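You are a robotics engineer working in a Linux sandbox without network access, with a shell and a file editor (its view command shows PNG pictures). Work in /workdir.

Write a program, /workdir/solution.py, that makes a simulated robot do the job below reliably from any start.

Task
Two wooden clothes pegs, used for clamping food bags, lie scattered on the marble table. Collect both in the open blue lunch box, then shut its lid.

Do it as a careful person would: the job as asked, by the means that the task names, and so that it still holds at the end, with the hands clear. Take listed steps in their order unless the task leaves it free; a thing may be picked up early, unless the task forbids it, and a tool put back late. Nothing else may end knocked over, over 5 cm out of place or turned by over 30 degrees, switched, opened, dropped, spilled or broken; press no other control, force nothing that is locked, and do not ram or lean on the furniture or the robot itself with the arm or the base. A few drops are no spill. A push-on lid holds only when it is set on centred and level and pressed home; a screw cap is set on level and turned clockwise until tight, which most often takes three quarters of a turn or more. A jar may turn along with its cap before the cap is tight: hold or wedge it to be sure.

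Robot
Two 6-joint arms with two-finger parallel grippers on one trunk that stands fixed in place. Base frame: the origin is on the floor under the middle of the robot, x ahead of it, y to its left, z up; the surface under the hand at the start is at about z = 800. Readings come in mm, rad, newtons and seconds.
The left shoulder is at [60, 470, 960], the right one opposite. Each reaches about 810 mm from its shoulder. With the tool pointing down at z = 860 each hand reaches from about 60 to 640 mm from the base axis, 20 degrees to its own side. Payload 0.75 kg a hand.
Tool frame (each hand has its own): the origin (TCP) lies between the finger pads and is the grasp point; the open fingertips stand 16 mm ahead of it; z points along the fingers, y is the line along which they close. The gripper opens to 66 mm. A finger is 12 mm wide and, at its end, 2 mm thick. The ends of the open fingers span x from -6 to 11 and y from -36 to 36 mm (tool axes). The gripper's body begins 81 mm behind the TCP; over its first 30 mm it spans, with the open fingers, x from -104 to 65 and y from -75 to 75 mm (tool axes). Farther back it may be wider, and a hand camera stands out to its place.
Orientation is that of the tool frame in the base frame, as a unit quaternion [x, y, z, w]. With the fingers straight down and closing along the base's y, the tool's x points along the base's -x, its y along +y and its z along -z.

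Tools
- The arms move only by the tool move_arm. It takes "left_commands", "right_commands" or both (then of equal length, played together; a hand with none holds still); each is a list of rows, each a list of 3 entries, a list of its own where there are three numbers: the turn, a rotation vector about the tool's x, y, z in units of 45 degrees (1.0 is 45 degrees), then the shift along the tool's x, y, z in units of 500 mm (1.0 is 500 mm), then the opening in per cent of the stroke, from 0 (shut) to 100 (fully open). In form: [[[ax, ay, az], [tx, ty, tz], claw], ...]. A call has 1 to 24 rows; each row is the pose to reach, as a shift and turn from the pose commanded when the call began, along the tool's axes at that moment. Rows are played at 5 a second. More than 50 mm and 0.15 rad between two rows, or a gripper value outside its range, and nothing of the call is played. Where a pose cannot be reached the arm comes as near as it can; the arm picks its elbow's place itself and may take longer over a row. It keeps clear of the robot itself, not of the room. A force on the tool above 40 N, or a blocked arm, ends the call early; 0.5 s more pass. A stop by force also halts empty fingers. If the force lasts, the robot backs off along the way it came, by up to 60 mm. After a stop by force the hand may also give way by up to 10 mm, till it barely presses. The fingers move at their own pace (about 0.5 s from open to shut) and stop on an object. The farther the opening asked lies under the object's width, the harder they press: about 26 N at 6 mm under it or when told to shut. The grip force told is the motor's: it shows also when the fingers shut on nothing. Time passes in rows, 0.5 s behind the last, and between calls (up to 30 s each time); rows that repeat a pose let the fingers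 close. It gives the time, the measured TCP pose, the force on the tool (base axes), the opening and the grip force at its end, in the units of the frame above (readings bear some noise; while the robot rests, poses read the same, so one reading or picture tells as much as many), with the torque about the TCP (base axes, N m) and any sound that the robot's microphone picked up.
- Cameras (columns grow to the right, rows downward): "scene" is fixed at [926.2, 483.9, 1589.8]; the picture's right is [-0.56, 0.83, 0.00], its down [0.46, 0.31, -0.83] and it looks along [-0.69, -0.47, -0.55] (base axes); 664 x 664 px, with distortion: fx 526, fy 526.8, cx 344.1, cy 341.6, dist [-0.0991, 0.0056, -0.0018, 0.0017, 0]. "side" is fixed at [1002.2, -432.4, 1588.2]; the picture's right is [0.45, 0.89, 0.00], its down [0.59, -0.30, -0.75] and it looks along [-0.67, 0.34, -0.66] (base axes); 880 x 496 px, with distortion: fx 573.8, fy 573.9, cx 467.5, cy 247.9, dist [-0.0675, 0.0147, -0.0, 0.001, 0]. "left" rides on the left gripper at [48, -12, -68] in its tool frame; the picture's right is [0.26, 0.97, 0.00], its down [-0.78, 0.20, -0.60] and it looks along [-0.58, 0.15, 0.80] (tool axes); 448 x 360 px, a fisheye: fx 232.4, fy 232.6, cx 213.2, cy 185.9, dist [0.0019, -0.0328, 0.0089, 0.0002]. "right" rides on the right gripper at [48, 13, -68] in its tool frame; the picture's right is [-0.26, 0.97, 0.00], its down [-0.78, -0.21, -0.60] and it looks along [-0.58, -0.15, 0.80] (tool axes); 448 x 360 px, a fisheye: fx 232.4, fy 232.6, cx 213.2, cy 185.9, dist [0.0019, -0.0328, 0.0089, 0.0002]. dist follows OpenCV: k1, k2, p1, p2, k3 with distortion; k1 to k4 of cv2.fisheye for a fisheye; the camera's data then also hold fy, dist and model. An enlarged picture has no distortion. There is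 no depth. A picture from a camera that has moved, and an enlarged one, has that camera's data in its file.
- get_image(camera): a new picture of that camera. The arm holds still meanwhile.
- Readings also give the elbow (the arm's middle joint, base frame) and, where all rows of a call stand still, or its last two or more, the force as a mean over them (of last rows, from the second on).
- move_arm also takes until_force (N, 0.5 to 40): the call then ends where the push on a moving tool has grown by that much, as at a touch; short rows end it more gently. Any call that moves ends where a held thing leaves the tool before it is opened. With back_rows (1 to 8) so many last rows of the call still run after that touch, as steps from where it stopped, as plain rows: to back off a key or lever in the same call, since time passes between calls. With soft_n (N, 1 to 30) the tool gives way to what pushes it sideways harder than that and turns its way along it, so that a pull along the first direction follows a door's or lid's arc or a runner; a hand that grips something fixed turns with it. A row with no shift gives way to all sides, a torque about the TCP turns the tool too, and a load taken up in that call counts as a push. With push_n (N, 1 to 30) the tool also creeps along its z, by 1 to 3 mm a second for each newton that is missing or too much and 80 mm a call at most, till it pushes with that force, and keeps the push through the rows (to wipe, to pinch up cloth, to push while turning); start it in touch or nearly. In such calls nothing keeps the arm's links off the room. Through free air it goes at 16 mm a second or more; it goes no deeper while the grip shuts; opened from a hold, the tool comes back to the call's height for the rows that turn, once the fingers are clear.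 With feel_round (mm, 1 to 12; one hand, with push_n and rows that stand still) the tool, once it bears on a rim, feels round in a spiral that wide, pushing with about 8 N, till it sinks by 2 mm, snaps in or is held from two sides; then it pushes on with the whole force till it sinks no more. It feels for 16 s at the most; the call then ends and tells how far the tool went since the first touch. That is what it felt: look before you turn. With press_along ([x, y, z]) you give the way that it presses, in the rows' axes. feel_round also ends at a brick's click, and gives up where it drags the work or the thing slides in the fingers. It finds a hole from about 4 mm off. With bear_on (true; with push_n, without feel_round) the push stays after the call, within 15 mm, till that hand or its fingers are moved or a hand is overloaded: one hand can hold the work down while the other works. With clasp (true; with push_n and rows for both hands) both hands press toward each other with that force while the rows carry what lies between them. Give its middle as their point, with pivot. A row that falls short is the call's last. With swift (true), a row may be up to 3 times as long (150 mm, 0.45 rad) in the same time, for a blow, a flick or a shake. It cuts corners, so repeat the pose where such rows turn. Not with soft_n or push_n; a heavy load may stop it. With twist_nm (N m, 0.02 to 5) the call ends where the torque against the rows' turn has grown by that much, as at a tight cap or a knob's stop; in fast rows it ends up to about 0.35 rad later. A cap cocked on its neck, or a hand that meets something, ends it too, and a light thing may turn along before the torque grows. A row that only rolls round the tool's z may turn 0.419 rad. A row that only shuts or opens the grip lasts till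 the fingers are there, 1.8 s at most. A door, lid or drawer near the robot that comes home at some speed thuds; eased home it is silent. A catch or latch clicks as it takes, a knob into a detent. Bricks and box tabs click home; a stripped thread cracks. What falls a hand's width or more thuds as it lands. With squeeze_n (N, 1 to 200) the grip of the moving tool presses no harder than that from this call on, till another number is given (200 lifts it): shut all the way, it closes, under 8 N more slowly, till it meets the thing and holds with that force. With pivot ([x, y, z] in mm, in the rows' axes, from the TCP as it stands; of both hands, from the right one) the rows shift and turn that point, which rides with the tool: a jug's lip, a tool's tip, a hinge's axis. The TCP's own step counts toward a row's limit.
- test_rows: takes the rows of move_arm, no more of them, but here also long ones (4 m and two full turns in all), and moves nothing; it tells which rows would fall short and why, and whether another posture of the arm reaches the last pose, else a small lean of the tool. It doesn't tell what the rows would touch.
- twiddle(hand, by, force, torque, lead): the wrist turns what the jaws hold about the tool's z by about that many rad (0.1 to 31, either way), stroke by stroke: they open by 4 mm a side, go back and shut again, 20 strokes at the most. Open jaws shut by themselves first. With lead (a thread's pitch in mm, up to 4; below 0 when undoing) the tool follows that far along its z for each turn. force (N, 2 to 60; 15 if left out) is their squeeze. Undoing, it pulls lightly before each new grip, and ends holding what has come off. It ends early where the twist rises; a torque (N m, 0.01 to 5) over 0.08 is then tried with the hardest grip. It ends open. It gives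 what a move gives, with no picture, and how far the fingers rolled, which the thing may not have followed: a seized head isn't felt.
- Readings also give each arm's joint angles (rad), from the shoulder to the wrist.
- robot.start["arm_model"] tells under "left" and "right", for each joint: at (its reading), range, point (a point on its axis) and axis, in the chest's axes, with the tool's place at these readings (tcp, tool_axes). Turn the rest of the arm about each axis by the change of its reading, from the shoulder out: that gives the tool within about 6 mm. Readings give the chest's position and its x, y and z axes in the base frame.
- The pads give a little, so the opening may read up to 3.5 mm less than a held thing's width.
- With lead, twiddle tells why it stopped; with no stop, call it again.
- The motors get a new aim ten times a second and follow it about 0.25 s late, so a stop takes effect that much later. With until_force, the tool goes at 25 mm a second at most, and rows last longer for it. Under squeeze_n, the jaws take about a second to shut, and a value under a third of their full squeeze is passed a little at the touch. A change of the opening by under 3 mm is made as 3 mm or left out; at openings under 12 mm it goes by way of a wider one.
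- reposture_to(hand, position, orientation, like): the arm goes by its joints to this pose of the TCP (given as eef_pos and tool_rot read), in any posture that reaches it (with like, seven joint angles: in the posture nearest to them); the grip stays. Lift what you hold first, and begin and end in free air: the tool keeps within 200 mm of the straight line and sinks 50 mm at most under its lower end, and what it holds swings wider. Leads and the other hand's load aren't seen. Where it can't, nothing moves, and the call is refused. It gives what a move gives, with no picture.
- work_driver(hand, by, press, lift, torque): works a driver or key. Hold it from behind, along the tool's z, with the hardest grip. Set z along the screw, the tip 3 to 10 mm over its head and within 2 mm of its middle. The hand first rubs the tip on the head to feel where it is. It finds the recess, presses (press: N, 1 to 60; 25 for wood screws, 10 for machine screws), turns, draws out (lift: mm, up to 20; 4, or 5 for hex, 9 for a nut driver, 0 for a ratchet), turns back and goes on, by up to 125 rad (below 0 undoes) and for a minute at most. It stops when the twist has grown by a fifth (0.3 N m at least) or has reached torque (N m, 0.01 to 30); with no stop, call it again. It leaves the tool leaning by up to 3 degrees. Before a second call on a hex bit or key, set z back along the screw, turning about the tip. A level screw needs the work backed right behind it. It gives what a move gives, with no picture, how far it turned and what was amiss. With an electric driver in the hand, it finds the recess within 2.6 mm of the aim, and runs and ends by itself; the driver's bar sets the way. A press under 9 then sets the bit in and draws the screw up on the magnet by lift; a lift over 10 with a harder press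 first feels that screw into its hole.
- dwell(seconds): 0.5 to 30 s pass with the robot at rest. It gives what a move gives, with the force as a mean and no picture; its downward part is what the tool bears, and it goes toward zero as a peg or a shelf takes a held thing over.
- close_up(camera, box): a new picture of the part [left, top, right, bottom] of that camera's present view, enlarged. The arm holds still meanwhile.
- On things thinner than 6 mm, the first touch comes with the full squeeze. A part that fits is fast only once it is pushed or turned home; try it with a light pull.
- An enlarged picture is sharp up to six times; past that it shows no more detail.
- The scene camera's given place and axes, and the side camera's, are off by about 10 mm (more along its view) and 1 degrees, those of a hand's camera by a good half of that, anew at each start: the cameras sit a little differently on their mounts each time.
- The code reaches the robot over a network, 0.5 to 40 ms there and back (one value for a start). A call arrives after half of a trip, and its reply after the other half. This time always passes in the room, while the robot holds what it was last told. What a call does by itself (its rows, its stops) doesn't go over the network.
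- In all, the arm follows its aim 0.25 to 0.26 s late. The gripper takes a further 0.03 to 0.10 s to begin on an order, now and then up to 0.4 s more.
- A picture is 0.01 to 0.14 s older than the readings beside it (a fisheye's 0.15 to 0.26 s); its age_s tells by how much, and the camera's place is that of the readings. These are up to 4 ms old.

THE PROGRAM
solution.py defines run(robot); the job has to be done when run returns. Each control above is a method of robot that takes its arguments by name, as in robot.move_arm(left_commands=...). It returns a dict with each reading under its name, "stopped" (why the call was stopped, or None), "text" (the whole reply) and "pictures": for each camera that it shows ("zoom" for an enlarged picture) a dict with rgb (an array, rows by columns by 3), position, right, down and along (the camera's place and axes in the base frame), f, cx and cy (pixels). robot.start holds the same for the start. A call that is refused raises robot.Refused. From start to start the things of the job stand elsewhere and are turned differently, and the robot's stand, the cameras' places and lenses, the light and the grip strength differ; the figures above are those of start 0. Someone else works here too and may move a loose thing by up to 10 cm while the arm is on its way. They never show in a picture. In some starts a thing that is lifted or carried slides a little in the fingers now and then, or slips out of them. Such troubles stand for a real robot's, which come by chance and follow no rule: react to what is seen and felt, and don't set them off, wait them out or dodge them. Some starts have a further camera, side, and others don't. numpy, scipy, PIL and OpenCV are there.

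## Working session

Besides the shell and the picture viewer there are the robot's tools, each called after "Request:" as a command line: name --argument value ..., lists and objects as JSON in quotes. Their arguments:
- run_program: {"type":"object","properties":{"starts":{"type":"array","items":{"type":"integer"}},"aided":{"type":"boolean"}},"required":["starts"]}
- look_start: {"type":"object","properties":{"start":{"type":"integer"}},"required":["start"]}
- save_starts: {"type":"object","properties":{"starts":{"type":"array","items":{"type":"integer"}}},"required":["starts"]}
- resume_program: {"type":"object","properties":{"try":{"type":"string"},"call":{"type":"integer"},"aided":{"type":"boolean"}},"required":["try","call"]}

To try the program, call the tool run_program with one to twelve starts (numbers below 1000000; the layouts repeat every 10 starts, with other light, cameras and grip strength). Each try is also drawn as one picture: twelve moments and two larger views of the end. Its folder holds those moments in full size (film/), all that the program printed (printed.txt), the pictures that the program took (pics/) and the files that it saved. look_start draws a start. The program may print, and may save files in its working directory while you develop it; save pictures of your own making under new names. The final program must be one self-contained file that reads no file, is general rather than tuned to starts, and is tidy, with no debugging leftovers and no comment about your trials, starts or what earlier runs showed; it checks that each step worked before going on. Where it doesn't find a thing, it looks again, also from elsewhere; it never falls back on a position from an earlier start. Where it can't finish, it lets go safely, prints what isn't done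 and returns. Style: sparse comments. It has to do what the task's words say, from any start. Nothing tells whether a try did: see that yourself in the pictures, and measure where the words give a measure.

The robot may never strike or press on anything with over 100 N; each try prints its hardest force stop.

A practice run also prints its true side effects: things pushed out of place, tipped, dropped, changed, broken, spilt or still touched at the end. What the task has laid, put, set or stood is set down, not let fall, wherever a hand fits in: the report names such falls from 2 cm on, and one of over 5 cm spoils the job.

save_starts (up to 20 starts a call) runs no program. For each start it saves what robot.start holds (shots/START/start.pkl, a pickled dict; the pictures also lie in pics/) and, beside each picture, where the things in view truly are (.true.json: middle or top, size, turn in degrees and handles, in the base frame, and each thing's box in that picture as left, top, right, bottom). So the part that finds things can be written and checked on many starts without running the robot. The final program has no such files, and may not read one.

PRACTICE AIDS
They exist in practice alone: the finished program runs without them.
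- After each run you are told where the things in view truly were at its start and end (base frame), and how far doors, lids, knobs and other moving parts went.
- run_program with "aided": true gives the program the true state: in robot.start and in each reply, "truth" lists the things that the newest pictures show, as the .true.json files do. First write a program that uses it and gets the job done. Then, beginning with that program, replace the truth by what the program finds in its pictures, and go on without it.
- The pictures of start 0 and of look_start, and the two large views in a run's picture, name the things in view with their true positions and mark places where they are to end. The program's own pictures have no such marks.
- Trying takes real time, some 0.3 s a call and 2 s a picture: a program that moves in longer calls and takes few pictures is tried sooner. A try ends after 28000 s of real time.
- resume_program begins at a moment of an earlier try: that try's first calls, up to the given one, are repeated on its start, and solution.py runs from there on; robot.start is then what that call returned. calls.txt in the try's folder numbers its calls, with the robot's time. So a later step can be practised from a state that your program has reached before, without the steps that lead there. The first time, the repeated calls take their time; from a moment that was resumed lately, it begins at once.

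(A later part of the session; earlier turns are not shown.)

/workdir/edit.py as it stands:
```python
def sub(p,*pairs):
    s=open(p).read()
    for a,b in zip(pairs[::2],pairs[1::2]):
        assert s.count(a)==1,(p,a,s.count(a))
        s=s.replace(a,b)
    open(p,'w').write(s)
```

```bash
cd /workdir && cat src/e_plan.py
```

```text
# ---------------------------------------------------------------- choosing poses

RISE = 80.0


@dataclass
class Plan:
    """A pose at which the hand works, and the way out of it per mm of height."""
    arm: Arm
    position: np.ndarray
    R: np.ndarray
    out: np.ndarray
    cost: float

    def above(self, height):
        return self.position + height * self.out

    def following(self, before, now):
        """The same grasp for a peg that is seen to lie a little differently."""
        turn = rot(UP * wrap(now.yaw - before.yaw, np.pi))
        return replace(self, position=now.position + turn @ (self.position - before.position), R=turn @ self.R)


def shortfall(value, wanted):
    return np.maximum(0, 1 - value / wanted) ** 2


def leanings(tilts, count):
    tilt, toward = grid(np.radians(tilts), np.arange(count) * 2 * np.pi / count)
    return np.r_[0, tilt], np.r_[0, toward]


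def cheapest(arm, box, positions, axes, costs, width, held=None, least_gap=6.0, rise=RISE, batch=500):
    """The best of these poses that the arm can reach, and leave by a straight line, clear of the box."""
    q, spare = arm.posture(positions, axes)
    costs = costs + 2 * shortfall(spare, 30) + 0.12 * q[:, 5] ** 2
    order = np.flatnonzero(spare > 0)
    order = order[np.argsort(costs[order])]
    best = None
    for first in range(0, min(len(order), 12 * batch), batch):
        k = order[first:first + batch]
        if best is not None and costs[k[0]] > best.cost:
            break
        first_gaps = arm.gap(box, positions[k], axes[k], width, held=held)
        k, first_gaps = k[first_gaps > least_gap], first_gaps[first_gaps > least_gap]
        if not len(k):
            continue
        for out in (np.tile(UP, (len(k), 1)), axes[k, :, 2] / axes[k, 2, 2:]):
            gaps = first_gaps
            for height in (0.5 * rise, rise):
                gaps = np.minimum(gaps, arm.gap(box, positions[k] + height * out, axes[k], width, held=held))
            spare_above = arm.posture(positions[k] + rise * out, axes[k])[1]
            total = costs[k] + 14 * shortfall(gaps, 34) + shortfall(spare_above, 30)
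            total[(gaps < least_gap) | (spare_above < 0)] = np.inf
            i = total.argmin()
            if total[i] < (np.inf if best is None else best.cost):
                best = Plan(arm, positions[k[i]], axes[k[i]], out[i], total[i])
    return best


def plan_look(arm, box, target, distance, spots):
    """A pose from which the hand's camera has the target in its view and the box hides few of the spots."""
    tilt, toward = leanings([12, 24, 36, 48], 12)
    lean, turn, far = grid(np.arange(len(tilt)), np.radians([0, -35, 35, -70, 70]), [1, 0.85, 1.15, 1.3])
    axes = tool_axes(arm.bearing(target) + turn, tilt[lean], toward[lean])
    positions = target - distance * far[:, None] * (axes @ unit(np.array([-0.12, 0, 1])))
    eyes = (positions + axes @ CAMERA)[:, None, None]
    lines = spots[:, None] + np.linspace(0.05, 0.75, 15)[:, None] * (eyes - spots[:, None])
    hidden = (np.minimum(box.lid_gap(lines), box.body_gap(lines) + 2) < 0).any(2).mean(1)
    costs = 20 * hidden + 2 * tilt[lean] ** 2 + 12 * (far - 1) ** 2
    keep = positions[:, 2] > TABLE + 170
    return cheapest(arm, box, positions[keep], axes[keep], costs[keep], STROKE, least_gap=30.0, rise=0.0)


def plan_grasp(arm, box, peg, width):
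    tilt, toward = leanings([7, 14, 22, 30, 38, 46], 16)
    lean, flip, skew, along = grid(np.arange(len(tilt)), [0, np.pi], np.radians([0, -18, 18]), [0, -16, 16])
    axes = tool_axes(peg.yaw + flip + skew, tilt[lean], toward[lean])
    roll, pitch = np.abs(axes[:, 2, 1]), np.abs(axes[:, 2, 0])
    tips = peg.position * LEVEL + along[:, None] * heading(peg.yaw)
    tips[:, 2] = peg.position[2] - PEG_HEIGHT / 2 + 1 + 6 * pitch + 12 * roll
    positions = tips - axes @ [2, 0, TIP]
    # other things stand farther back on the table, so the hand's body should rather lean toward the robot
    costs = 30 * roll ** 2 + 7 * pitch ** 2 + 16 * skew ** 2 + (along / 16) ** 2 * 1.5 - 2.5 * axes[:, 0, 2]
    body = positions[:, None, 2] + axes[:, 2] @ HAND_BODY.T
    keep = (roll < 0.53) & (body.min(1) > TABLE + 22)
    costs += 6 * shortfall(body.min(1) - TABLE, 85)
    return cheapest(arm, box, positions[keep], axes[keep], costs[keep], width, least_gap=3.0)


def peg_in_hand(position, R, peg):
    """Points along the peg, in tool axes, once the fingers have drawn it into their plane."""
    along = unit(np.cross(R[:, 1], UP))
    return (peg.position + np.outer(np.linspace(-0.5, 0.5, 5), PEG_LENGTH * along) - position) @ R * [1, 0, 1]


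def plan_setting(arm, box, held, spots, spot_costs, room, floor):
    """Where and how to lay the held peg down. room tells for points of the peg how far they are from trouble."""
    tilt, toward = leanings([8, 16, 24, 32, 40], 12)
    lean, yaw = grid(np.arange(len(tilt)), box.yaw + np.arange(24) * np.pi / 12)
    axes = tool_axes(yaw, tilt[lean], toward[lean])
    peg = (held - held.mean(0)) @ np.swapaxes(axes, 1, 2)
    tips = (finger_points(PEG_WIDTH, [0]) - held.mean(0)) @ np.swapaxes(axes, 1, 2)
    fall = np.maximum(-peg[..., 2].min(1), -tips[..., 2].min(1) - PEG_HEIGHT / 2)
    turn_costs = 3 * tilt[lean] ** 2 + (fall / 8) ** 2 + 6 * axes[:, 2, 1] ** 2
    a, s = grid(np.flatnonzero(fall < 15), np.arange(len(spots)))
    margins = room(spots[s, None] + peg[a]).min(1)
    a, s, margins = a[margins > 12], s[margins > 12], margins[margins > 12]
    middles = spots[s] * LEVEL + np.outer(floor + PEG_HEIGHT / 2 + fall[a], UP)
    costs = turn_costs[a] + spot_costs[s] + 10 * shortfall(margins, 38)
    return cheapest(arm, box, middles - axes[a] @ held.mean(0), axes[a], costs, 28, held)


def plan_in_box(arm, box, held, taken):
    """taken: cells of the box's floor on which something lies already."""
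    u, v = grid(np.arange(-66, 67, 22), [-34, -22, -10, 2, 16])
    spots = box.at(np.c_[u, v, np.zeros(len(u))])

    def room(points):
        q = box.local(points)
        margin = -rounded_rect(q[..., 0], q[..., 1], BOX_INSIDE, BOX_CORNER)
        return np.minimum(margin, 3 + KDTree(taken).query(q[..., :2])[0]) if len(taken) else margin

    # the first peg goes toward an end of the box, which leaves room for the second
    costs = np.zeros(len(u)) if len(taken) else 0.6 * shortfall(np.abs(u), 44)
    return plan_setting(arm, box, held, spots, costs, room, TABLE + BOX_FLOOR)


def plan_hand_over(arm, box, held, origin):
    """A place on the table between the peg and the box, from which the other arm can take it."""
    x, y = grid(np.linspace(origin[0], box.x, 3), np.arange(-220, 221, 40))
    spots = np.c_[x, y, np.full(len(x), TABLE)]
    far = np.linalg.norm(spots[:, :2] - arm.shoulder[:2] * [1, -1], axis=1)

    def room(points):
        q = box.local(points)
        return rounded_rect(q[..., 0], q[..., 1] - 30, (105, 100), BOX_CORNER) - 30

    return plan_setting(arm, box, held, spots, (np.maximum(far - 540, 0) / 40) ** 2, room, TABLE)


def plan_press(arm, box, reach_out):
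    tilt, toward = leanings([8, 16, 24, 32, 40], 12)
    lean, yaw, u = grid(np.arange(len(tilt)), np.arange(8) * np.pi / 4, [0, -25, 25, -50, 50])
    axes = tool_axes(yaw, tilt[lean], toward[lean])
    tips = replace(box, lid=0.0).on_lid(np.c_[u, np.full(len(u), reach_out), np.full(len(u), LID_DEPTH)])
    positions = tips - axes @ [2, 0, TIP]
    keep = arm.posture(positions - 35 * UP, axes)[1] > 0
    costs = 14 * tilt[lean] ** 2 + (u / 50) ** 2
    plan = cheapest(arm, NOWHERE, positions[keep], axes[keep], costs[keep], 0)
    return plan and replace(plan, out=UP)


@dataclass
class Stroke:
    """The hand comes in from entry to start behind the lid, then carries the lid along the arc."""
    arm: Arm
    R: np.ndarray
    entry: np.ndarray
    start: np.ndarray
    arc: np.ndarray
    cost: float


SHUT_FINGERS = np.unique(finger_points(0, np.arange(0, 76, 5)), axis=0) - [2, 0, TIP]


def standoff(box, axes, u, out):
    """How far off the hinge's plane the fingertips are when the shut fingers first touch the lid from behind."""
    points = SHUT_FINGERS @ np.swapaxes(box.lid_axes @ axes, -1, -2)
    edge = rounded_rect(points[..., 0] + u[..., None], points[..., 1] + out[..., None] - LID_MIDDLE, BOX_HALF, BOX_CORNER)
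    face = LID_DEPTH - 7.5 * np.clip(1 + edge / 11, 0, 1) ** 2 - 6 * np.maximum(edge, 0)
    return (face - points[..., 2]).max(-1)


def plan_stroke(arm, box):
    """The box is light: it slides unless the fingers meet the lid's face or side edge and push the way it swings."""
    tilt, toward = leanings([15, 30, 42, 54, 66], 20)
    lean, yaw, u, out = grid(np.arange(len(tilt)), np.arange(12) * np.pi / 6, [0, -40, 40, -72, 72], [78.0, 96.0, 112.0])
    axes, angles = tool_axes(yaw, tilt[lean], toward[lean]), np.linspace(box.lid, max(box.lid - 0.95, 0.12), 8)

    def pose(k, lid, off=0.0, scoop=0.0):
        turned = replace(box, lid=lid)
        depth = standoff(turned, axes[k], u[k], out[k] + scoop) + off
        return turned.on_lid(np.stack([u[k], out[k] + scoop, depth], -1)) - axes[k] @ [2, 0, TIP]

    roughly = box.on_lid(np.c_[u, out, np.full(len(u), LID_DEPTH + 25)]) - TIP * axes[:, :, 2]
    k = np.flatnonzero((arm.posture(roughly, axes)[1] > 0) & (np.abs(u) + out < 175))
    if not len(k):
        return None
    near = [standoff(box, axes[k], u[k] + du, out[k] + do) for du, do in ((0, -16), (0, 0), (0, 12), (-12, 0), (12, 0))]
    slope = np.arctan(np.maximum((near[0] - near[1]) / 16, (near[1] - near[2]) / 12))
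    sideways = np.arctan(np.abs(near[4] - near[3]) / 24)
    start = pose(k, box.lid, 26)
    entry = start - 75 * axes[k, :, 2]
    lowest = (start[:, None, 2] + axes[k, 2] @ HAND_BODY.T).min(1) - TABLE
    q, spare = arm.posture(start, axes[k])
    for other in (entry, pose(k, angles[3]), pose(k, angles[-1]), pose(k, angles[-1]) + 50 * UP):
        spare = np.minimum(spare, arm.posture(other, axes[k])[1])
    costs = 22 * np.maximum(slope, 0) ** 2 + 2.5 * sideways ** 2 + 0.8 * (u[k] / 72) ** 2 + ((112 - out[k]) / 34) ** 2
    costs += 40 * shortfall(lowest, 150) + 2 * shortfall(spare, 30) + 0.12 * q[:, 5] ** 2 + 0.6 * q[:, 3] ** 2
    order = np.flatnonzero((spare > 0) & (lowest > 60))
    order = order[np.argsort(costs[order])][:1500]
    if not len(order):
        return None
    k, start, entry, costs = k[order], start[order], entry[order], costs[order]
    gaps = np.min([arm.gap(box, p, axes[k], 0) for p in (start, (start + entry) / 2, entry)], axis=0)
    body_gaps = np.min([replace(box, lid=lid).lid_gap(pose(k, lid)[:, None] + HAND_BODY @ np.swapaxes(axes[k], 1, 2)).min(1)
                        for lid in angles[[0, 3, 7]]], axis=0)
    costs = costs + 20 * shortfall(gaps, 20) + 12 * shortfall(body_gaps, 25)
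    i = costs.argmin()
    if gaps[i] < 6:
        return None
    scoops = np.interp(box.lid - angles, [0, 0.4, 0.95], [0, 8, 0])
    arc = np.array([pose(k[i:i + 1], lid, 0, scoop)[0] for lid, scoop in zip(angles, scoops)])
    return Stroke(arm, axes[k[i]], entry[i], start[i], arc, costs[i])


def best_of(plans):
    return min((plan for plan in plans if plan is not None), key=lambda plan: plan.cost, default=None)
```

```bash
cd /workdir && cat src/f_job.py
```

```text
# ---------------------------------------------------------------- what the cameras tell

FIXED_SPREAD = np.array([7, 7, 7, 0.012, 0.012, 0.012])
HAND_SPREAD = np.array([7, 7, 7, 0.05, 0.05, 0.04])
NEARLY_SHUT = np.radians(12)


class Scene:
    """Takes the pictures, and keeps the box and the cameras' errors up to date."""

    def __init__(self, robot, arms):
        self.robot, self.arms = robot, arms
        self.fixed = [c for c in ("scene", "side") if c in robot.start["pictures"]]
        self.priors = {c: (np.zeros(6), FIXED_SPREAD) for c in self.fixed}
        self.box = NOWHERE
        self.box_found = self.lid_touched = False

    def view(self, camera, picture=None):
        arm = self.arms.get(camera)
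        if picture is None:
            if arm:
                arm.wait()
            picture = self.robot.get_image(camera=camera)["pictures"][camera]
        if arm:
            return View(camera, picture, arm.reading[0], arm.error, arm.parts(True))
        parts = [part for other in self.arms.values() for part in other.parts(False)]
        return View(camera, picture, np.array(picture["position"]), self.priors[camera][0], parts)

    def look(self, arm=None, calibrate=False):
        """New views, the arm's own first. calibrate: its camera has the whole box in view."""
        views = [self.view(c) for c in ([arm.side] if arm else []) + self.fixed]
        errors = self.locate_box(views)
        if calibrate and arm.side in errors:
            if not any(other.calibrated for other in self.arms.values()):
                self.priors.update({c: (errors[c], FIXED_SPREAD / 12) for c in self.fixed if c in errors})
            arm.calibrated = True
        return views

    def locate_box(self, views):
        outlines = [o for o in map(Outline, views) if o.firm.sum() >= 15]
        if not outlines:
            return {}
        priors = dict(self.priors)
        priors.update({side: (arm.error, HAND_SPREAD * (0.4 if arm.calibrated else 1)) for side, arm in self.arms.items()})
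        lids, lid_spread = ([self.box.lid, 1.2, 0.04], 1.0) if self.lid_touched else ([LID_OPEN], 0.02)
        fits = [fit_box(replace(self.box, lid=lid), outlines, priors, lid_spread)[:2] for lid in lids if self.box_found]
        shares = [judged(box, outlines, errors) for box, errors in fits]
        if max(shares, default=0) < 0.88:
            fits.append(search_box(outlines, priors, lids, lid_spread))
            shares.append(judged(fits[-1][0], outlines, fits[-1][1]))
        box, errors = fits[np.argmax(shares)]
        if max(shares) < 0.6:
            judged(box, outlines, {camera: prior[0] for camera, prior in priors.items()})
            return {}
        judged(box, outlines, errors)
        if box.lid < NEARLY_SHUT:  # a shut box looks the same from front and back
            box.yaw = self.box.yaw + wrap(box.yaw - self.box.yaw, np.pi)
        self.box, self.box_found = box, True
        for side in errors.keys() & self.arms.keys():
            self.arms[side].error = errors[side]
        return errors

    def loose_pegs(self, views):
        """Sightings outside the box. A hand's camera counts for less from afar."""
        pegs = []
        for view in views:
            for peg in find_pegs(view):
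                if view.on_hand:
                    peg.likeness *= bell(max(np.linalg.norm(peg.position - view.pivot), 330), 330, 130)
                pegs.append(peg)
        return [peg for peg in pegs if not self.box.covers(peg.position)]

    def sight(self, view, peg):
        """The peg as a hand's camera shows it from close by."""
        x, y, _ = peg.position
        pegs = find_pegs(view, ((x - 190, x + 190), (y - 190, y + 190)), 1.0)
        pegs = [p for p in pegs if p.whole and p.likeness > 0.45 and not self.box.covers(p.position)]
        return min(pegs, key=lambda p: np.linalg.norm(p.position - peg.position), default=None)

    def blind_spots(self):
        """Places on the table that the box hides from the fixed cameras."""
        eyes = [self.robot.start["pictures"][c]["position"] for c in self.fixed]
        return [self.box.centre + 170 * unit((self.box.centre - eye) * LEVEL) for eye in eyes] + [self.box.at([0, 170, 0])]


# ---------------------------------------------------------------- the job

PEG_COUNT = 2
GRASP_WIDTH, RELEASE_WIDTH = 42.0, 28.0
HAND_OVER_COST = 14.0
SURE = 0.8


class Job:
    def __init__(self, robot):
        self.robot = robot
        self.sounds = []
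        self.arms = {side: Arm(robot, side, self.sounds) for side in ("left", "right")}
        self.scene = Scene(robot, self.arms)
        self.active = None
        self.taken = np.zeros((0, 2))
        self.seen_in_box = self.laid_in_box = 0
        self.misses = []
        self.last_grasp = None

    @property
    def box(self):
        return self.scene.box

    def park(self, arm):
        position, R = arm.rest_pose()
        if np.linalg.norm(arm.position - position) > 40:
            arm.travel(self.box, position, R)

    def make_way(self, arm):
        for other in self.arms.values():
            if other is not arm:
                self.park(other)
        self.active = arm

    def take_turn(self, arm):
        self.make_way(arm)
        if not arm.calibrated:
            self.look_into_box([arm])

    def nearest_first(self, point):
        return sorted(self.arms.values(), key=lambda arm: arm.distance(point))

    # ---- looking about

    def look_from(self, arms, target, distance, spots, calibrate=False):
        for arm in arms:
            plan = plan_look(arm, self.box, target, distance, spots)
            if plan:
                self.make_way(arm)
                arm.travel(self.box, plan.position, plan.R)
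                return self.scene.look(arm, calibrate)
        return []

    def look_into_box(self, arms):
        u, v = grid([-70, 0, 70], [-35, 0, 35])
        return self.look_from(arms, self.box.at([0, 15, 40]), 270.0, self.box.at(np.c_[u, v, np.full(9, 8)]), True)

    def look_over(self, place):
        spots = place + 5 * UP + 35 * heading(np.arange(6) * np.pi / 3)
        return self.look_from(self.nearest_first(place), place, 230.0, spots)

    def find_box(self):
        self.scene.locate_box([self.scene.view(c, picture) for c, picture in self.robot.start["pictures"].items()])
        for y in (-200, 200, -480, 480):
            if not self.scene.box_found:
                self.look_over(np.array([420, y, TABLE + 90]))
        if not self.scene.box_found:
            raise Stuck("the lunch box was not found")
        self.look_into_box(self.nearest_first(self.box.centre))

    def candidates(self, views):
        pegs = self.scene.loose_pegs(views)
        pegs = [peg for peg in pegs if sum(np.linalg.norm(peg.position - p) < 30 for p in self.misses) < 3]
        return sorted(pegs, key=lambda peg: -peg.likeness)

    def find_peg(self):
        pegs = self.candidates(self.scene.look(self.active))
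        if not pegs or pegs[0].likeness < SURE:
            self.make_way(None)
            pegs = self.candidates(self.scene.look())
        if pegs and pegs[0].likeness >= SURE:
            return pegs[0]
        places = [peg.position * LEVEL + TABLE * UP for peg in pegs[:3] if peg.likeness > 0.25]
        places += self.scene.blind_spots() + [np.array([410, y, TABLE]) for y in (-520, -260, 0, 260, 520)]
        best = None
        for place in places:
            for peg in self.candidates(self.look_over(place)[:1])[:1]:
                if peg.likeness >= SURE:
                    return peg
                if peg.whole and peg.likeness > (best.likeness if best else 0.5):
                    best = peg
        return best

    def count_in_box(self):
        views = self.look_into_box([self.active] + self.nearest_first(self.box.centre))[:1]
        if not views:
            self.make_way(None)
            views = self.scene.look()
        self.taken, self.seen_in_box = max((wood_in_box(view, self.box) for view in views), key=lambda found: len(found[0]))

    # ---- pegs

    def choose_grasp(self, peg):
        plans = []
        for arm in self.arms.values():
            grasp = plan_grasp(arm, self.box, peg, GRASP_WIDTH)
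            if grasp:
                put = plan_in_box(arm, self.box, peg_in_hand(grasp.position, grasp.R, peg), self.taken)
                plans.append(replace(grasp, cost=grasp.cost + min(put.cost if put else np.inf, HAND_OVER_COST)))
        return best_of(plans)

    def pick(self, peg):
        """Come down on the peg in steps, looking between them. Tells whether it is held."""
        for _ in range(4):
            plan = self.choose_grasp(peg)
            if plan is None:
                break
            arm = plan.arm
            self.take_turn(arm)
            box = self.box
            arm.travel(box, plan.above(RISE), plan.R)
            arm.grip(GRASP_WIDTH)
            seen = self.scene.sight(self.scene.look(arm)[0], peg)
            if seen and seen.matches(peg, 28) and self.box.shift_from(box) < 10:
                plan, peg = plan.following(peg, seen), seen
                arm.close_in(plan.above(RISE - 15), plan.R)
                arm.close_in(plan.above(32), plan.R)
                seen = self.scene.sight(self.scene.view(arm.side), peg)
                if seen and seen.matches(peg, 15) and self.grasp(plan.following(peg, seen), seen):
                    return True
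                arm.move_to(plan.above(RISE), plan.R)
                self.scene.look()
            if seen is None:
                break
            peg = seen
        self.misses.append(peg.position)
        return False

    def grasp(self, plan, peg):
        arm = plan.arm
        arm.close_in(plan.above(16), plan.R)
        arm.touch_down(plan)
        # a little pressure keeps slanting fingers on the table as they close
        arm.bear_down(7 * arm.give + min(16 * abs(plan.R[2, 1]), 12 * arm.give))
        arm.grip(0)
        if not 5 < arm.width < 19:
            arm.grip(GRASP_WIDTH)
            return False
        arm.held, self.last_grasp = peg_in_hand(arm.position, arm.R, peg), plan
        arm.move_to(plan.above(RISE), plan.R, 80.0)
        return True

    def set_down(self, plan, slack):
        """From over the plan's pose. The fingers open only where the hand gets within slack of it."""
        arm = plan.arm
        arm.settle(plan.above(RISE - 10), plan.R)
        arm.close_in(plan.above(45), plan.R)
        arm.close_in(plan.above(22), plan.R)
        if arm.touch_down(plan) < slack:
            arm.held = None
            arm.grip(RELEASE_WIDTH)
        arm.move_to(plan.above(RISE), plan.R, 70.0)
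        return arm.held is None

    def deliver(self, arm):
        for attempt in range(5):
            box = self.box
            plan = plan_in_box(arm, box, arm.held, self.taken)
            if plan is None or plan.cost > HAND_OVER_COST + 3:
                plan = plan_hand_over(arm, box, arm.held, self.last_grasp.position) or plan
            if plan is None:
                break
            arm.travel(box, plan.above(RISE), plan.R, low=True)
            self.scene.look(arm)
            if self.box.shift_from(box) < 10 and self.set_down(plan, 12 + 3 * attempt):
                self.laid_in_box += box.covers(plan.position)
                return
        raise Stuck("found no way to set the peg down in the box")

    def collect(self):
        for _ in range(12):
            peg = self.find_peg()
            if peg is None:
                break
            try:
                if not self.pick(peg):
                    continue
                self.deliver(self.active)
            except Slipped:
                pass
            self.count_in_box()
            if self.seen_in_box >= PEG_COUNT:
                return
        self.count_in_box()
        if max(self.seen_in_box, self.laid_in_box) < PEG_COUNT:
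            raise Stuck("a peg was not found or could not be picked up")

    # ---- the lid

    def approach(self, planner, entry):
        """Bring a shut hand to the best plan's entry, and do it again if the box has moved meanwhile."""
        for _ in range(4):
            box = self.box
            plan = best_of(planner(arm, box) for arm in self.arms.values())
            if plan is None:
                break
            self.take_turn(plan.arm)
            plan.arm.grip(0)
            plan.arm.travel(self.box, entry(plan), plan.R)
            self.scene.look(plan.arm)
            if self.box.shift_from(box) < 10:
                return plan
        raise Stuck("the lid is out of reach")

    def swing_lid(self):
        stroke = self.approach(plan_stroke, lambda plan: plan.entry)
        arm = stroke.arm
        arm.close_in((stroke.entry + stroke.start) / 2, stroke.R)
        arm.settle(stroke.start, stroke.R)
        self.scene.lid_touched = True
        arm.follow(arm.aim[0] + stroke.arc - arm.position, [arm.aim[1]] * len(stroke.arc), 45.0)
        arm.move_to(stroke.arc[-1] + 50 * UP, stroke.R)
        self.scene.look()

    def clicked(self):
        return any("click" in sound for sound in self.sounds)

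    def press_lid(self, reach_out):
        plan = self.approach(lambda arm, box: plan_press(arm, box, reach_out), lambda plan: plan.above(RISE))
        arm = plan.arm
        arm.close_in(plan.above(45), plan.R)
        arm.close_in(plan.above(20), plan.R)
        arm.touch_down(replace(plan, position=plan.above(6)))
        for _ in range(14):
            if self.clicked() or arm.force[2] > 35 or arm.bear_down(4 * arm.give):
                break
        arm.move_to(arm.position + RISE * UP, plan.R, 70.0)
        self.scene.look()

    def shut(self):
        self.sounds.clear()
        reaches = [114.0, 122.0, 106.0, 122.0]
        for _ in range(9):
            if self.box.lid > NEARLY_SHUT:
                self.swing_lid()
            elif self.clicked():
                return
            elif reaches:
                self.press_lid(reaches.pop(0))
        raise Stuck("the lid did not come down" if self.box.lid > NEARLY_SHUT else "its catch did not click")

    def leave(self):
        for arm in self.arms.values():
            try:
                if arm.held is not None:
                    arm.travel(self.box, self.last_grasp.above(RISE), self.last_grasp.R, low=True)
                    self.set_down(self.last_grasp, 20)
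                self.park(arm)
            except (Stuck, Slipped, self.robot.Refused):
                print(f"The {arm.side} arm could not be drawn back.")


def run(robot):
    job = Job(robot)
    left_to_do = "the pegs are not both in the box and its lid is open"
    try:
        job.find_box()
        job.collect()
        left_to_do = "the pegs are in the box, but its lid is not shut tight"
        job.shut()
        print("Both pegs are in the lunch box and its lid is shut.")
    except (Stuck, robot.Refused) as reason:
        print(f"Not done: {left_to_do} ({reason}).")
    job.leave()
```

```bash
cd /workdir && for f in dev.py debug.py inj1.py brief.py show.sh edit.py t_peg2.py t_feat.py t_mc.py; do echo "### $f"; cat $f; done; ls runs | tr '\n' ' '
```

```text
### dev.py
import pickle, glob, time, sys
src=''.join(open(f).read() for f in sorted(glob.glob('/workdir/src/*.py')))
exec(compile(src,'sol','exec'))
TR=pickle.load(open('/workdir/truth.pkl','rb'))
def finger_hulls(p,R,w): return tuple(np.split(p+finger_points(w,np.arange(0,90,5))@R.T,2))
def start_views(i):
    s=pickle.load(open(f'/workdir/shots/{i}/start.pkl','rb'))
    return s,{c:View(c,p,np.array(s[c+'_eef_pos']) if c in('left','right') else p['position'],robot_parts=finger_hulls(np.array(s[c+'_eef_pos']),Rotation.from_quat(s[c+'_tool_rot']).as_matrix(),66) if c in('left','right') else ()) for c,p in s['pictures'].items()}
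def true_box(T):
    b=[t for t in T if t['name']=='lunch box'][0]; l=[t for t in T if t['name']=='lunch box lid']
    return Box(b['centre'][0],b['centre'][1],np.radians(b['yaw']),np.radians(l[0]['now']) if l else LID_OPEN)
PRI={c:(np.zeros(6),np.array([7,7,7,.012,.012,.012]) if c in('scene','side') else np.array([7,7,7,.05,.05,.04])) for c in('scene','side','left','right')}
def draw(o,box):
    im=o.view.rgb[:,:,::-1].copy(); im=cv2.resize(im,None,fx=2,fy=2,interpolation=cv2.INTER_CUBIC)
    for p,f in zip(o.points,o.firm): cv2.circle(im,tuple((p*2+.5).round().astype(int)),1,(0,0,255) if f else (0,255,255),-1)
    for V in (box.at(BODY_SHAPE),box.on_lid(LID_SHAPE)):
        for p in o.view.project(V): cv2.circle(im,tuple((p*2+.5).round().astype(int)),1,(0,255,0),-1)
    if len(o.points):
        lo=np.maximum(o.points.min(0)*2-40,0).astype(int); n=int((np.ptp(o.points,axis=0)*2+80).max()); im=im[lo[1]:lo[1]+n,lo[0]:lo[0]+n]
        im=cv2.copyMakeBorder(im,0,n-im.shape[0],0,n-im.shape[1],0)
    return im
def load_views(run):
    return [(n,View(**d),Box(*b),t) for n,d,b,t in pickle.load(open(f'/workdir/runs/{run}/views.pkl','rb'))]
def sheet(ims,cols,W,out,labels=None):
    ims=[cv2.resize(np.ascontiguousarray(i),(W,int(W*i.shape[0]/i.shape[1])),interpolation=cv2.INTER_AREA) for i in ims]
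    for k,i in enumerate(ims):
        if labels: cv2.putText(i,str(labels[k]),(3,14),0,0.45,(0,255,255),1)
    H=max(i.shape[0] for i in ims); ims=[cv2.copyMakeBorder(i,0,H-i.shape[0],0,0,0) for i in ims]
    while len(ims)%cols: ims.append(ims[0]*0)
    cv2.imwrite(out,np.vstack([np.hstack(ims[i:i+cols]) for i in range(0,len(ims),cols)]))
### debug.py


# ======== development trace
import time as _time, pickle as _pickle
_S = {"truth": None, "t": 0, "n": 0, "views": []}
_run = run
def _r(x, n=0): return np.round(np.asarray(x, float), n).tolist() if n else np.round(np.asarray(x, float)).astype(int).tolist()
def _log(*a):
    with open("log.txt", "a") as f: print(f"[{_S['n']}|{_S['t']:.0f}]", *a, file=f)
def _tr(name): return [t for t in (_S["truth"] or []) if t["name"] == name]
class _Robot:
    def __init__(s, robot): s.r, s.start, s.Refused = robot, robot.start, robot.Refused; _S["truth"] = robot.start.get("truth")
    def __getattr__(s, name):
        def call(**kw):
            reply = getattr(s.r, name)(**kw); _S["n"] += 1
            _S["t"] = reply.get("t", _S["t"]); _S["truth"] = reply.get("truth", _S["truth"])
            extra = [x for x in reply["text"].split("\n") if not x.startswith(("t:", "left_", "right_", "chest", "left joints", "right joints", "stops so far"))]
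            if name == "move_arm" and extra: _log("   reply", [x.replace("the force on the tool changed by as much as was asked; the commanded pose now lies on the row's line, as far along as the tool got", "touch") for x in extra])
            return reply
        return call
def _trace(cls, name, before=None, after=None):
    f = getattr(cls, name)
    def g(self, *a, **k):
        if before: _log(name, before(self, *a, **k))
        t0 = _time.process_time(); out = f(self, *a, **k)
        if after: _log(name, "->", after(self, out, *a, **k))
        return out
    setattr(cls, name, g)
def _peg(p):
    if p is None: return None
    s = f"{_r(p.position[:2])} {np.degrees(p.yaw) % 180:.0f} L{p.length:.0f} k{p.likeness:.2f}"
    t = sorted(_tr("clothes peg"), key=lambda t: np.linalg.norm(p.position - t["centre"]))
    return s + (f" err{_r(p.position - t[0]['centre'])} {np.degrees(wrap(p.yaw - np.radians(t[0]['yaw']), np.pi)):.0f}" if t else "")
def _plan(p):
    if p is None: return None
    pos = p.position if hasattr(p, "position") else p.start
    return f"{p.arm.side} {_r(pos)} c{p.cost:.1f} tilt{np.degrees(np.arccos(min(1, -p.R[2, 2]))):.0f} roll{np.degrees(np.arcsin(abs(p.R[2, 1]))):.0f}"
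_judged = judged
def judged(box, outlines, errors):
    _S["share"] = _judged(box, outlines, errors); _S["firm"] = {o.view.camera: int(o.firm.sum()) for o in outlines}
    return _S["share"]
def _box(job, out, views):
    b = job.box; s = f"{_r([b.x, b.y, np.degrees(b.yaw), np.degrees(b.lid)])} q{_S.get('share', 0):.2f} {_S.get('firm')}"
    t, l = _tr("lunch box"), _tr("lunch box lid")
    if t: s += f" true{_r(t[0]['centre'][:2] + [t[0]['yaw']])} {l and l[0]['now']}"
    for v in views:
        if v.on_hand: s += f" {v.camera}{_r(job.arms[v.camera].error[:3])}{_r(np.degrees(job.arms[v.camera].error[3:]), 1)}"
    return s
def _keep(job, out, *a):
    _S["views"].append((_S["n"], out, job.box, _S["truth"]))
_view = Scene.view
def view(self, *a):
    out = _view(self, *a); _keep(self, out); return out
Scene.view = view
_trace(Scene, "locate_box", None, _box)
_trace(Job, "find_peg", None, lambda j, o: _peg(o))
_trace(Scene, "sight", None, lambda j, o, *a: _peg(o))
_trace(Job, "choose_grasp", None, lambda j, o, *a: _plan(o))
_trace(Job, "grasp", None, lambda j, o, p, *a: (o, p.arm.side, p.arm.width, o and _r(p.arm.held[2]), o and _r(p.arm.position + p.arm.R @ p.arm.held[2]), [_r(t["centre"]) for t in _tr("clothes peg")]))
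_trace(Job, "set_down", lambda j, p, s: (_plan(p), _r(j.box.local(p.position)), _r(p.arm.gap(j.box, p.position, p.R, 28, held=p.arm.held))), lambda j, o, p, s: (o, [(_r(t["centre"]), t["tilt"]) for t in _tr("clothes peg")]))
_trace(Job, "count_in_box", None, lambda j, o: (j.seen_in_box, 4 * len(j.taken)))
_trace(Job, "approach", None, lambda j, o, *a: _plan(o))
_trace(Job, "press_lid", None, lambda j, o, *a: j.sounds)
_trace(Arm, "touch_down", None, lambda a, o, p: (_r(a.position - p.position), "F", _r(a.force)))
_trace(Arm, "bear_down", None, lambda a, o, d: (_r(d), _r(a.position), "F", _r(a.force)))
_trace(Arm, "travel", None, lambda a, o, b, p, R, low=False: (a.side, _r(p), "off", _r(a.position - p), _r(np.degrees(rotvec(a.R @ R.T)))))
def run(robot):
    _inject(robot)
    try: _run(_Robot(robot))
    finally:
        _pickle.dump([(n, dict(camera=v.camera, picture=v.picture, pivot=v.pivot, error=v.error, robot_parts=v.robot_parts), (b.x, b.y, b.yaw, b.lid), t) for n, v, b, t in _S["views"]], open("views.pkl", "wb"))
def _inject(robot): pass
### inj1.py
def _inject(robot):
    # no side camera; hand-over forced once; one peg dropped on the way
    robot.start["pictures"].pop("side", None)
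    global plan_in_box
    state = {"n": 0}
    deliver = Job.deliver
    def d(self, arm):
        global plan_in_box
        state["n"] += 1
        if state["n"] == 1:
            keep = plan_in_box; plan_in_box = lambda *a: None
            try: return deliver(self, arm)
            finally: plan_in_box = keep
        if state["n"] == 2:
            plan = plan_in_box(arm, self.box, arm.held, self.taken)
            if plan:
                stops = arm.route(self.box, plan.above(RISE), plan.R, 12, True)
                q = np.vstack([np.linspace(a, b, 20)[1:] for a, b in zip(stops, stops[1:])]); P, A = arm.pose_at(q)
                d = np.array([rounded_rect(*self.box.local(p)[:2], BOX_HALF, 23) for p in P]); k = max(2, int(np.argmax(d < 25)))
                arm.follow(*arm.to_read(P[:k], A[:k]), 120.)
                held, arm.held = arm.held, None; arm.grip(22); arm.held = held; _log("INJECTED DROP"); arm.grip(0)
        return deliver(self, arm)
    Job.deliver = d
### brief.py
import sys,re,glob
for r in sorted(glob.glob(f'runs/{sys.argv[1]}*')):
    out=[]
    for l in open(r+'/log.txt'):
        n=l[1:].split('|')[0]; t=l.split('] ',1)[1].strip()
        if t.startswith('grasp'): m=re.match(r"grasp -> \((\w+), '(\w)\w+', ([\d.]+)",t); out.append(f"G{m[2]}{m[3]}"+('' if m[1]=='True' else f'!!{n}'))
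        elif t.startswith('touch_down'): m=re.match(r"touch_down -> \(\[(.*?)\]",t); out.append('t'+m[1].split(', ')[2])
        elif t.startswith('set_down (') : m=re.search(r"c([\d.]+).*\], (-?\d+)\)",t); out.append(f"P(c{m[1]},g{m[2]})")
        elif t.startswith('set_down ->') and 'False' in t[:22]: out.append(f'!!noset{n}')
        elif t.startswith('count_in_box'): out.append('N'+t.split('-> ')[1].replace(' ',''))
        elif t.startswith('sight'):
            if 'None' in t: out.append(f'!sight{n}')
        elif t.startswith('choose'): m=re.search(r'c([\d.]+) ',t); out.append('| c'+(m[1] if m else 'None'))
        elif t.startswith('find_peg'):
            m=re.search(r'k([\d.]+)',t)
            if not m or float(m[1])<0.9: out.append('find'+(m[1] if m else 'None'))
        elif t.startswith('approach'): m=re.search(r'-> (\w).* c([\d.]+)',t); out.append(f'| A{m[1]}{m[2]}')
        elif t.startswith('reply'):
            x=re.sub(r"'stopped in row \d+ \(\w+ hand\): touch'",'',t[6:]).strip('[], ')
            if x: out.append('click' if x=="'heard: click'" else f'<{n}:{x[:150]}>')
        elif t.startswith('locate_box'):
            q=float(re.search(r'q([\d.]+)',t)[1])
            if q<0.92: out.append(f'q{q}@{n}')
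    print(r.split('start')[1],' '.join(out))
### show.sh
#!/bin/bash
# show.sh run from to
awk -F'[][|]' -v a=${2:-0} -v b=${3:-9999} '$2>=a && $2<=b' /workdir/runs/$1/log.txt | sed "s/{[^}]*}//; s/locate_box ->/B/; s/, /,/g; s/'//g; s/stopped in row/row/" | cut -c1-190
### edit.py
def sub(p,*pairs):
    s=open(p).read()
    for a,b in zip(pairs[::2],pairs[1::2]):
        assert s.count(a)==1,(p,a,s.count(a))
        s=s.replace(a,b)
    open(p,'w').write(s)
### t_peg2.py
from dev import *
true=[];false=[];t0=time.time();nv=0
def check(tag,v,pegs_true,box,close=False):
    global nv; nv+=1
    found=find_pegs(v) if not close else find_pegs(v,tuple((c-190,c+190) for c in v.pivot[:2]),1.0)
    eye=v.pose()[0]; m=v.robot_mask()
    for c,yaw in pegs_true:
        if c[2]>807 or box.covers(c): continue
        pts=c+np.outer(np.linspace(-45,45,7),heading(yaw)); px=v.project(pts)
        if not v.inside(px,12).all() or m[px[:,1].astype(int),px[:,0].astype(int)].any(): continue
        if (silhouette_angle(box,eye,unit(pts-eye))<0.012).any(): continue
        if v.on_hand and (np.linalg.norm(c-v.pivot)>(150 if close else 330)): continue
        near=[p for p in found if np.linalg.norm(p.position-c)<70]
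        true.append((max([p.likeness for p in near],default=0),tag,near and int(near[0].length),c[:2].tolist()))
    for p in found:
        k=p.likeness*(bell(max(np.linalg.norm(p.position-v.pivot),330),330,130) if v.on_hand else 1)
        if all(np.linalg.norm(p.position-c)>(70 if c[2]<812 else 150) for c,_ in pegs_true) and k>0.3: false.append((k,tag,p.position[:2].round().tolist(),int(p.length)))
part=int(sys.argv[1])
if part==0:
  for i in range(60):
    s,V=start_views(i); P=[(np.array(t['centre']),np.radians(t['yaw'])) for t in TR[i%10] if t['name']=='clothes peg']
    for c,v in V.items(): check(f'{i}{c}',v,P,true_box(TR[i]))
else:
  for r in sorted(glob.glob('runs/0[01]*/views.pkl')):
    run=r.split('/')[1]
    if run[:3] not in sys.argv[2:]: continue
    for k,(n,v,b,T) in enumerate(load_views(run)):
        P=[(np.array(t['centre']),np.radians(t['yaw'])) for t in (T or []) if t['name']=='clothes peg']
        if len(P)<2 or n==0 or not v.on_hand and k%4: continue
        check(f'{run[-2:]}/{n}{v.camera}',v,P,b,v.on_hand and v.pivot[2]<930)
true.sort(key=lambda x:x[0]); false.sort(key=lambda x:-x[0])
print(len(true),'true; pct',np.percentile([t[0] for t in true],[1,5,10,25,50]).round(2),'s/view',round((time.time()-t0)/nv,2))
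print([(round(float(t[0]),2),)+t[1:] for t in true[:10]]); print(len(false),'false',[(round(float(t[0]),2),)+t[1:] for t in false[:10]])
### t_feat.py
import dev
from dev import *
rows=[]; cur={}
jp=dev.judge_patch
def jp2(view,corner,cell,patch,image,warmth,excess,unseen):
    p=jp(view,corner,cell,patch,image,warmth,excess,unseen)
    p.layers=(cell,patch,image,warmth,excess,unseen); return p
dev.judge_patch=jp2
def check(tag,v,P,box,close=False):
    found=dev.find_pegs(v) if not close else dev.find_pegs(v,tuple((c-190,c+190) for c in v.pivot[:2]),1.0)
    for p in found:
        k=p.likeness*(bell(max(np.linalg.norm(p.position-v.pivot),330),330,130) if v.on_hand else 1)
        d=min(np.linalg.norm(p.position-c)-(0 if c[2]<812 else 100) for c,_ in P); yawok=any(abs(wrap(p.yaw-y,np.pi))<0.25 and np.linalg.norm(p.position-c)<60 and c[2]<807 for c,y in P)
        if k>0.35 and (d>70 or yawok) and not box.covers(p.position): rows.append((tag,bool(yawok),k,p.layers,v.on_hand,p.position))
for i in range(60):
    s,V=start_views(i); P=[(np.array(t['centre']),np.radians(t['yaw'])) for t in TR[i%10] if t['name']=='clothes peg']
    for c,v in V.items(): check(f'{i}{c}',v,P,true_box(TR[i]))
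for r in sorted(glob.glob('runs/0[01]*/views.pkl')):
    run=r.split('/')[1]
    for k,(n,v,b,T) in enumerate(load_views(run)):
        P=[(np.array(t['centre']),np.radians(t['yaw'])) for t in (T or []) if t['name']=='clothes peg']
        if len(P)<2 or n==0 or not v.on_hand and k%5: continue
        check(f'{run[-2:]}/{n}{v.camera}',v,P,b,v.on_hand and v.pivot[2]<930)
pickle.dump(rows,open('/tmp/feat.pkl','wb'))
F=sorted([r for r in rows if not r[1]],key=lambda r:-r[2])[:40]
def sq(im):
    n=max(im.shape[:2]); return cv2.copyMakeBorder(np.clip(im[...,::-1],0,255).astype(np.uint8),0,n-im.shape[0],0,n-im.shape[1],0)
sheet([sq(r[3][2]) for r in F],10,120,'v/a.png',[f'{r[2]:.2f} {r[0][:8]}' for r in F]); print(len(rows),sum(r[1] for r in rows))
### t_mc.py
from dev import *
from t_plan import Fake, desc
rng=np.random.default_rng(int(sys.argv[1])); res=[]
for i in range(10):
    s,V=start_views(i); box=true_box(TR[i]); arms=[Arm(Fake(s),n,[]) for n in('left','right')]
    for t in [t for t in TR[i] if t['name']=='clothes peg']:
        for k in range(5):
            while True:
                p=np.array(t['centre'])+rng.uniform(60,100)*heading(rng.uniform(0,6.3)); yaw=np.radians(t['yaw'])+rng.normal()*0.3
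                pts=p+np.outer(np.linspace(-36,36,5),heading(yaw)); q=box.local(pts); d=rounded_rect(q[:,0],q[:,1],BOX_HALF,23).min()
                if d>15: break
            peg=Peg(p,yaw,72,1,True); out=[]; best=99
            for a in arms:
                g=plan_grasp(a,box,peg,42)
                if g is None: continue
                put=plan_in_box(a,box,peg_in_hand(g.position,g.R,peg),[])
                out.append(f"{desc(g)[:26]} gap{a.gap(box,g.position,g.R,42):.0f} put {put and round(put.cost,1)}"); best=min(best,g.cost+(put.cost if put else 30))
            res.append(best)
            if best>24: print(i,p[:2].round(),'local',box.local(p)[:2].round(),'d',round(d),out,flush=True)
print(np.percentile(res,[50,75,90]),np.mean(np.array(res)>=99))
002_start1 003_start0 003_start1 003_start2 003_start3 003_start4 003_start5 003_start6 003_start7 003_start8 003_start9 004_start6 005_start6 008_start6 009_start10 009_start11 009_start12 009_start13 009_start14 009_start15 009_start17 009_start18 009_start19 010_start20 010_start21 010_start22 010_start23 010_start24 010_start25 010_start26 010_start27 010_start28 010_start29 011_start34 011_start35 011_start37 011_start49 
```

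```bash
cd /workdir && export OMP_NUM_THREADS=1 OPENBLAS_NUM_THREADS=1 && python - <<'E'
from edit import sub
sub('t_feat.py',"p.layers=(cell,patch,image,warmth,excess,unseen); return p","p.layers=(cell,patch.copy(),image.copy(),warmth.copy(),excess.copy(),unseen.copy()); return p")
E
free -m; time python t_feat.py
```

```text
               total        used        free      shared  buff/cache   available
Mem:            3984         245        3834          13          57        3739
Swap:              0           0           0
911 790
real	1m32.710s
user	1m25.932s
sys	0m10.084s
```

View /workdir/v/a.png

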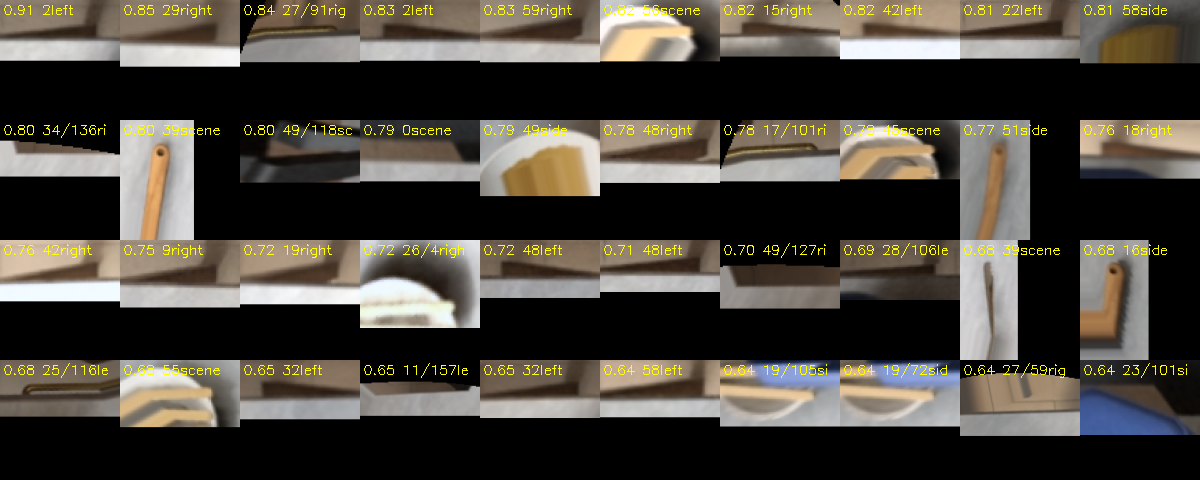

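```bash
cd /workdir && export OMP_NUM_THREADS=1 OPENBLAS_NUM_THREADS=1 && cat > t_feat2.py <<'E'
from dev import *
rows=pickle.load(open('/tmp/feat.pkl','rb'))
F=[]
for tag,ok,k,(cell,patch,image,warmth,excess,unseen),hand,pos in rows:
    peak=np.percentile(excess[patch],85); core=patch&(excess>0.35*peak)
    pts=cell*np.argwhere(core); axes=np.linalg.eigh(np.cov(pts.T))[1][:,::-1]
    low,high=np.percentile(pts@axes,[.5,99.5],axis=0); mid=(low+high)/2; half=(high-low)/2
    allp=cell*np.stack(np.indices(patch.shape),-1)@axes-mid
    away=cv2.distanceTransform((~patch).astype(np.uint8),cv2.DIST_L2,3)*cell
    ringm=(away>4)&(away<16)&~unseen
    w=np.percentile(warmth[patch],85)
    parts=[ringm&(np.abs(allp[...,0])<half[0])&(s*allp[...,1]>0) for s in(-1,1)]
    ends=[(away>2)&(away<12)&~unseen&(s*allp[...,0]>half[0])&(np.abs(allp[...,1])<half[1]+2) for s in(-1,1)]
    fl=max([np.median(warmth[p]) for p in parts if p.sum()>5],default=0)
    en=max([np.percentile(warmth[p],70) for p in ends if p.sum()>3],default=0)
    red=np.median(image[core][:,0]); ringb=np.percentile(image[ringm][:,0],75) if ringm.sum()>5 else red
    c=image[core].mean(0)
    F.append([k,w,peak,peak/w,fl,fl/w,en/w,red/ringb,(c[1]-c[2])/(c[0]-c[2]),2*half[1],core.sum()*cell**2/(4*half[0]*half[1])])
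F=np.array(F); ok=np.array([r[1] for r in rows]); names='k w peak peak/w flank flank/w end/w bright hue breadth fill'.split()
np.set_printoptions(precision=2,suppress=True,linewidth=200)
for j,n in enumerate(names): print(f'{n:8}','T',np.percentile(F[ok&(F[:,0]>.6),j],[0,1,5,50,95,99,100]),' F',np.percentile(F[~ok&(F[:,0]>.5),j],[0,5,25,50,75,95,100]))
pickle.dump(F,open('/tmp/F.pkl','wb'))
for i in np.argsort(-F[:,0]*~ok)[:40]: print(rows[i][0][:9].ljust(9),F[i])
E
python t_feat2.py
```

```text
k        T [0.6  0.64 0.79 0.97 1.   1.   1.  ]  F [0.5  0.52 0.56 0.65 0.78 0.83 0.91]
w        T [0.17 0.19 0.24 0.3  0.34 0.36 0.4 ]  F [0.11 0.15 0.18 0.26 0.28 0.36 0.4 ]
peak     T [0.17 0.19 0.23 0.29 0.32 0.34 0.35]  F [0.11 0.13 0.15 0.17 0.18 0.34 0.4 ]
peak/w   T [0.66 0.68 0.86 0.99 1.   1.   1.  ]  F [0.44 0.49 0.57 0.84 0.97 1.   1.  ]
flank    T [0.   0.   0.   0.01 0.05 0.12 0.13]  F [0.   0.   0.02 0.09 0.12 0.16 0.2 ]
flank/w  T [0.   0.   0.   0.02 0.17 0.34 0.4 ]  F [0.   0.   0.09 0.37 0.46 0.55 0.63]
end/w    T [0.   0.   0.   0.08 0.3  0.42 0.45]  F [0.   0.08 0.47 0.58 0.75 0.99 1.  ]
bright   T [0.48 0.58 0.65 0.89 1.05 1.09 1.14]  F [0.17 0.26 0.35 0.54 0.89 1.31 1.81]
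hue      T [0.45 0.46 0.47 0.5  0.53 0.56 0.58]  F [0.39 0.42 0.43 0.46 0.5  0.62 0.64]
breadth  T [11.39 13.18 13.61 16.35 22.45 24.87 27.7 ]  F [ 5.39  7.65  9.9  14.29 18.   24.19 26.03]
fill     T [0.64 0.76 0.85 0.97 1.   1.02 1.05]  F [0.41 0.47 0.66 0.72 0.8  0.95 1.01]
2left     [ 0.91  0.26  0.16  0.61  0.11  0.43  0.47  0.26  0.46 10.56  0.64]
29right   [ 0.85  0.27  0.16  0.58  0.12  0.43  0.57  0.31  0.44 14.94  0.72]
27/91righ [0.84 0.36 0.19 0.52 0.2  0.56 0.51 0.48 0.62 9.58 0.54]
2left     [ 0.83  0.27  0.15  0.56  0.14  0.49  0.56  0.28  0.42 10.12  0.81]
59right   [0.83 0.28 0.19 0.68 0.1  0.35 0.75 0.32 0.39 9.04 0.79]
56scene   [ 0.82  0.22  0.2   0.89  0.04  0.2   0.47  0.93  0.59 15.72  0.62]
15right   [0.82 0.27 0.16 0.58 0.11 0.42 0.51 0.44 0.43 9.66 0.76]
42left    [0.82 0.29 0.15 0.52 0.15 0.51 0.57 0.36 0.46 9.31 0.67]
22left    [0.81 0.29 0.18 0.6  0.13 0.43 0.87 0.28 0.42 9.   0.64]
58side    [0.81 0.4  0.4  1.   0.02 0.05 0.12 0.86 0.64 8.47 0.78]
34/136rig [0.8  0.17 0.17 0.99 0.01 0.04 0.36 0.51 0.45 9.82 0.77]
39scene   [ 0.8   0.36  0.35  0.99  0.01  0.02  0.04  1.07  0.51 19.05  0.98]
49/118sce [ 0.8   0.21  0.21  1.    0.    0.    0.    1.    0.43 16.39  0.66]
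0scene    [ 0.79  0.18  0.18  0.98  0.02  0.12  0.84  0.64  0.47 14.32  0.86]
49side    [0.79 0.39 0.38 0.99 0.01 0.03 0.08 0.78 0.64 8.73 0.67]
48right   [ 0.78  0.28  0.17  0.61  0.12  0.43  0.9   0.38  0.41 11.4   0.5 ]
17/101rig [ 0.78  0.34  0.22  0.64  0.13  0.37  0.38  0.59  0.64 10.94  0.6 ]
45scene   [ 0.78  0.27  0.24  0.89  0.1   0.39  0.32  0.97  0.57 13.18  0.75]
51side    [ 0.77  0.34  0.34  1.    0.    0.    0.08  1.06  0.5  17.86  0.96]
18right   [ 0.76  0.28  0.16  0.56  0.12  0.44  0.58  0.48  0.42 11.65  0.74]
42right   [ 0.76  0.26  0.15  0.57  0.12  0.45  0.53  0.37  0.45 14.66  0.66]
9right    [ 0.75  0.26  0.15  0.58  0.12  0.46  0.58  0.32  0.41 14.55  0.7 ]
19right   [ 0.72  0.26  0.13  0.51  0.14  0.52  0.63  0.38  0.42 14.29  0.68]
26/4right [ 0.72  0.2   0.2   0.97  0.08  0.4   0.5   0.17  0.46 13.71  0.43]
48left    [ 0.72  0.28  0.14  0.49  0.16  0.55  0.59  0.33  0.43 12.27  0.72]
48left    [0.71 0.3  0.18 0.62 0.12 0.41 0.75 0.27 0.42 6.9  0.83]
49/127rig [ 0.7   0.21  0.18  0.83  0.05  0.23  0.93  0.44  0.44 19.69  0.73]
28/106lef [0.69 0.27 0.15 0.56 0.13 0.5  0.59 0.38 0.43 7.44 0.8 ]
39scene   [0.68 0.15 0.15 1.   0.   0.   0.18 0.54 0.5  6.36 0.76]
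16side    [ 0.68  0.35  0.34  0.99  0.01  0.02  0.08  0.98  0.49 23.15  0.79]
25/116lef [0.68 0.36 0.25 0.7  0.12 0.33 0.28 0.57 0.57 8.71 0.66]
55scene   [ 0.68  0.22  0.2   0.91  0.1   0.43  0.28  0.93  0.61 16.72  0.73]
32left    [ 0.65  0.28  0.14  0.49  0.16  0.55  0.65  0.32  0.43 11.03  0.74]
11/157lef [ 0.65  0.17  0.17  0.98  0.01  0.05  0.55  0.47  0.47 13.49  0.85]
32left    [ 0.65  0.28  0.16  0.56  0.14  0.49  0.65  0.25  0.42 12.37  0.66]
58left    [0.64 0.29 0.17 0.58 0.13 0.44 0.89 0.29 0.44 8.85 0.71]
19/105sid [ 0.64  0.18  0.17  0.96  0.04  0.23  0.99  1.31  0.57 15.53  0.81]
19/72side [ 0.64  0.18  0.17  0.96  0.04  0.23  1.    1.31  0.57 14.52  0.86]
27/59righ [ 0.64  0.17  0.16  0.98  0.    0.02  0.96  1.05  0.54 18.    0.48]
23/101sid [ 0.64  0.19  0.18  0.91  0.02  0.11  0.62  1.81  0.45 21.37  0.69]
```

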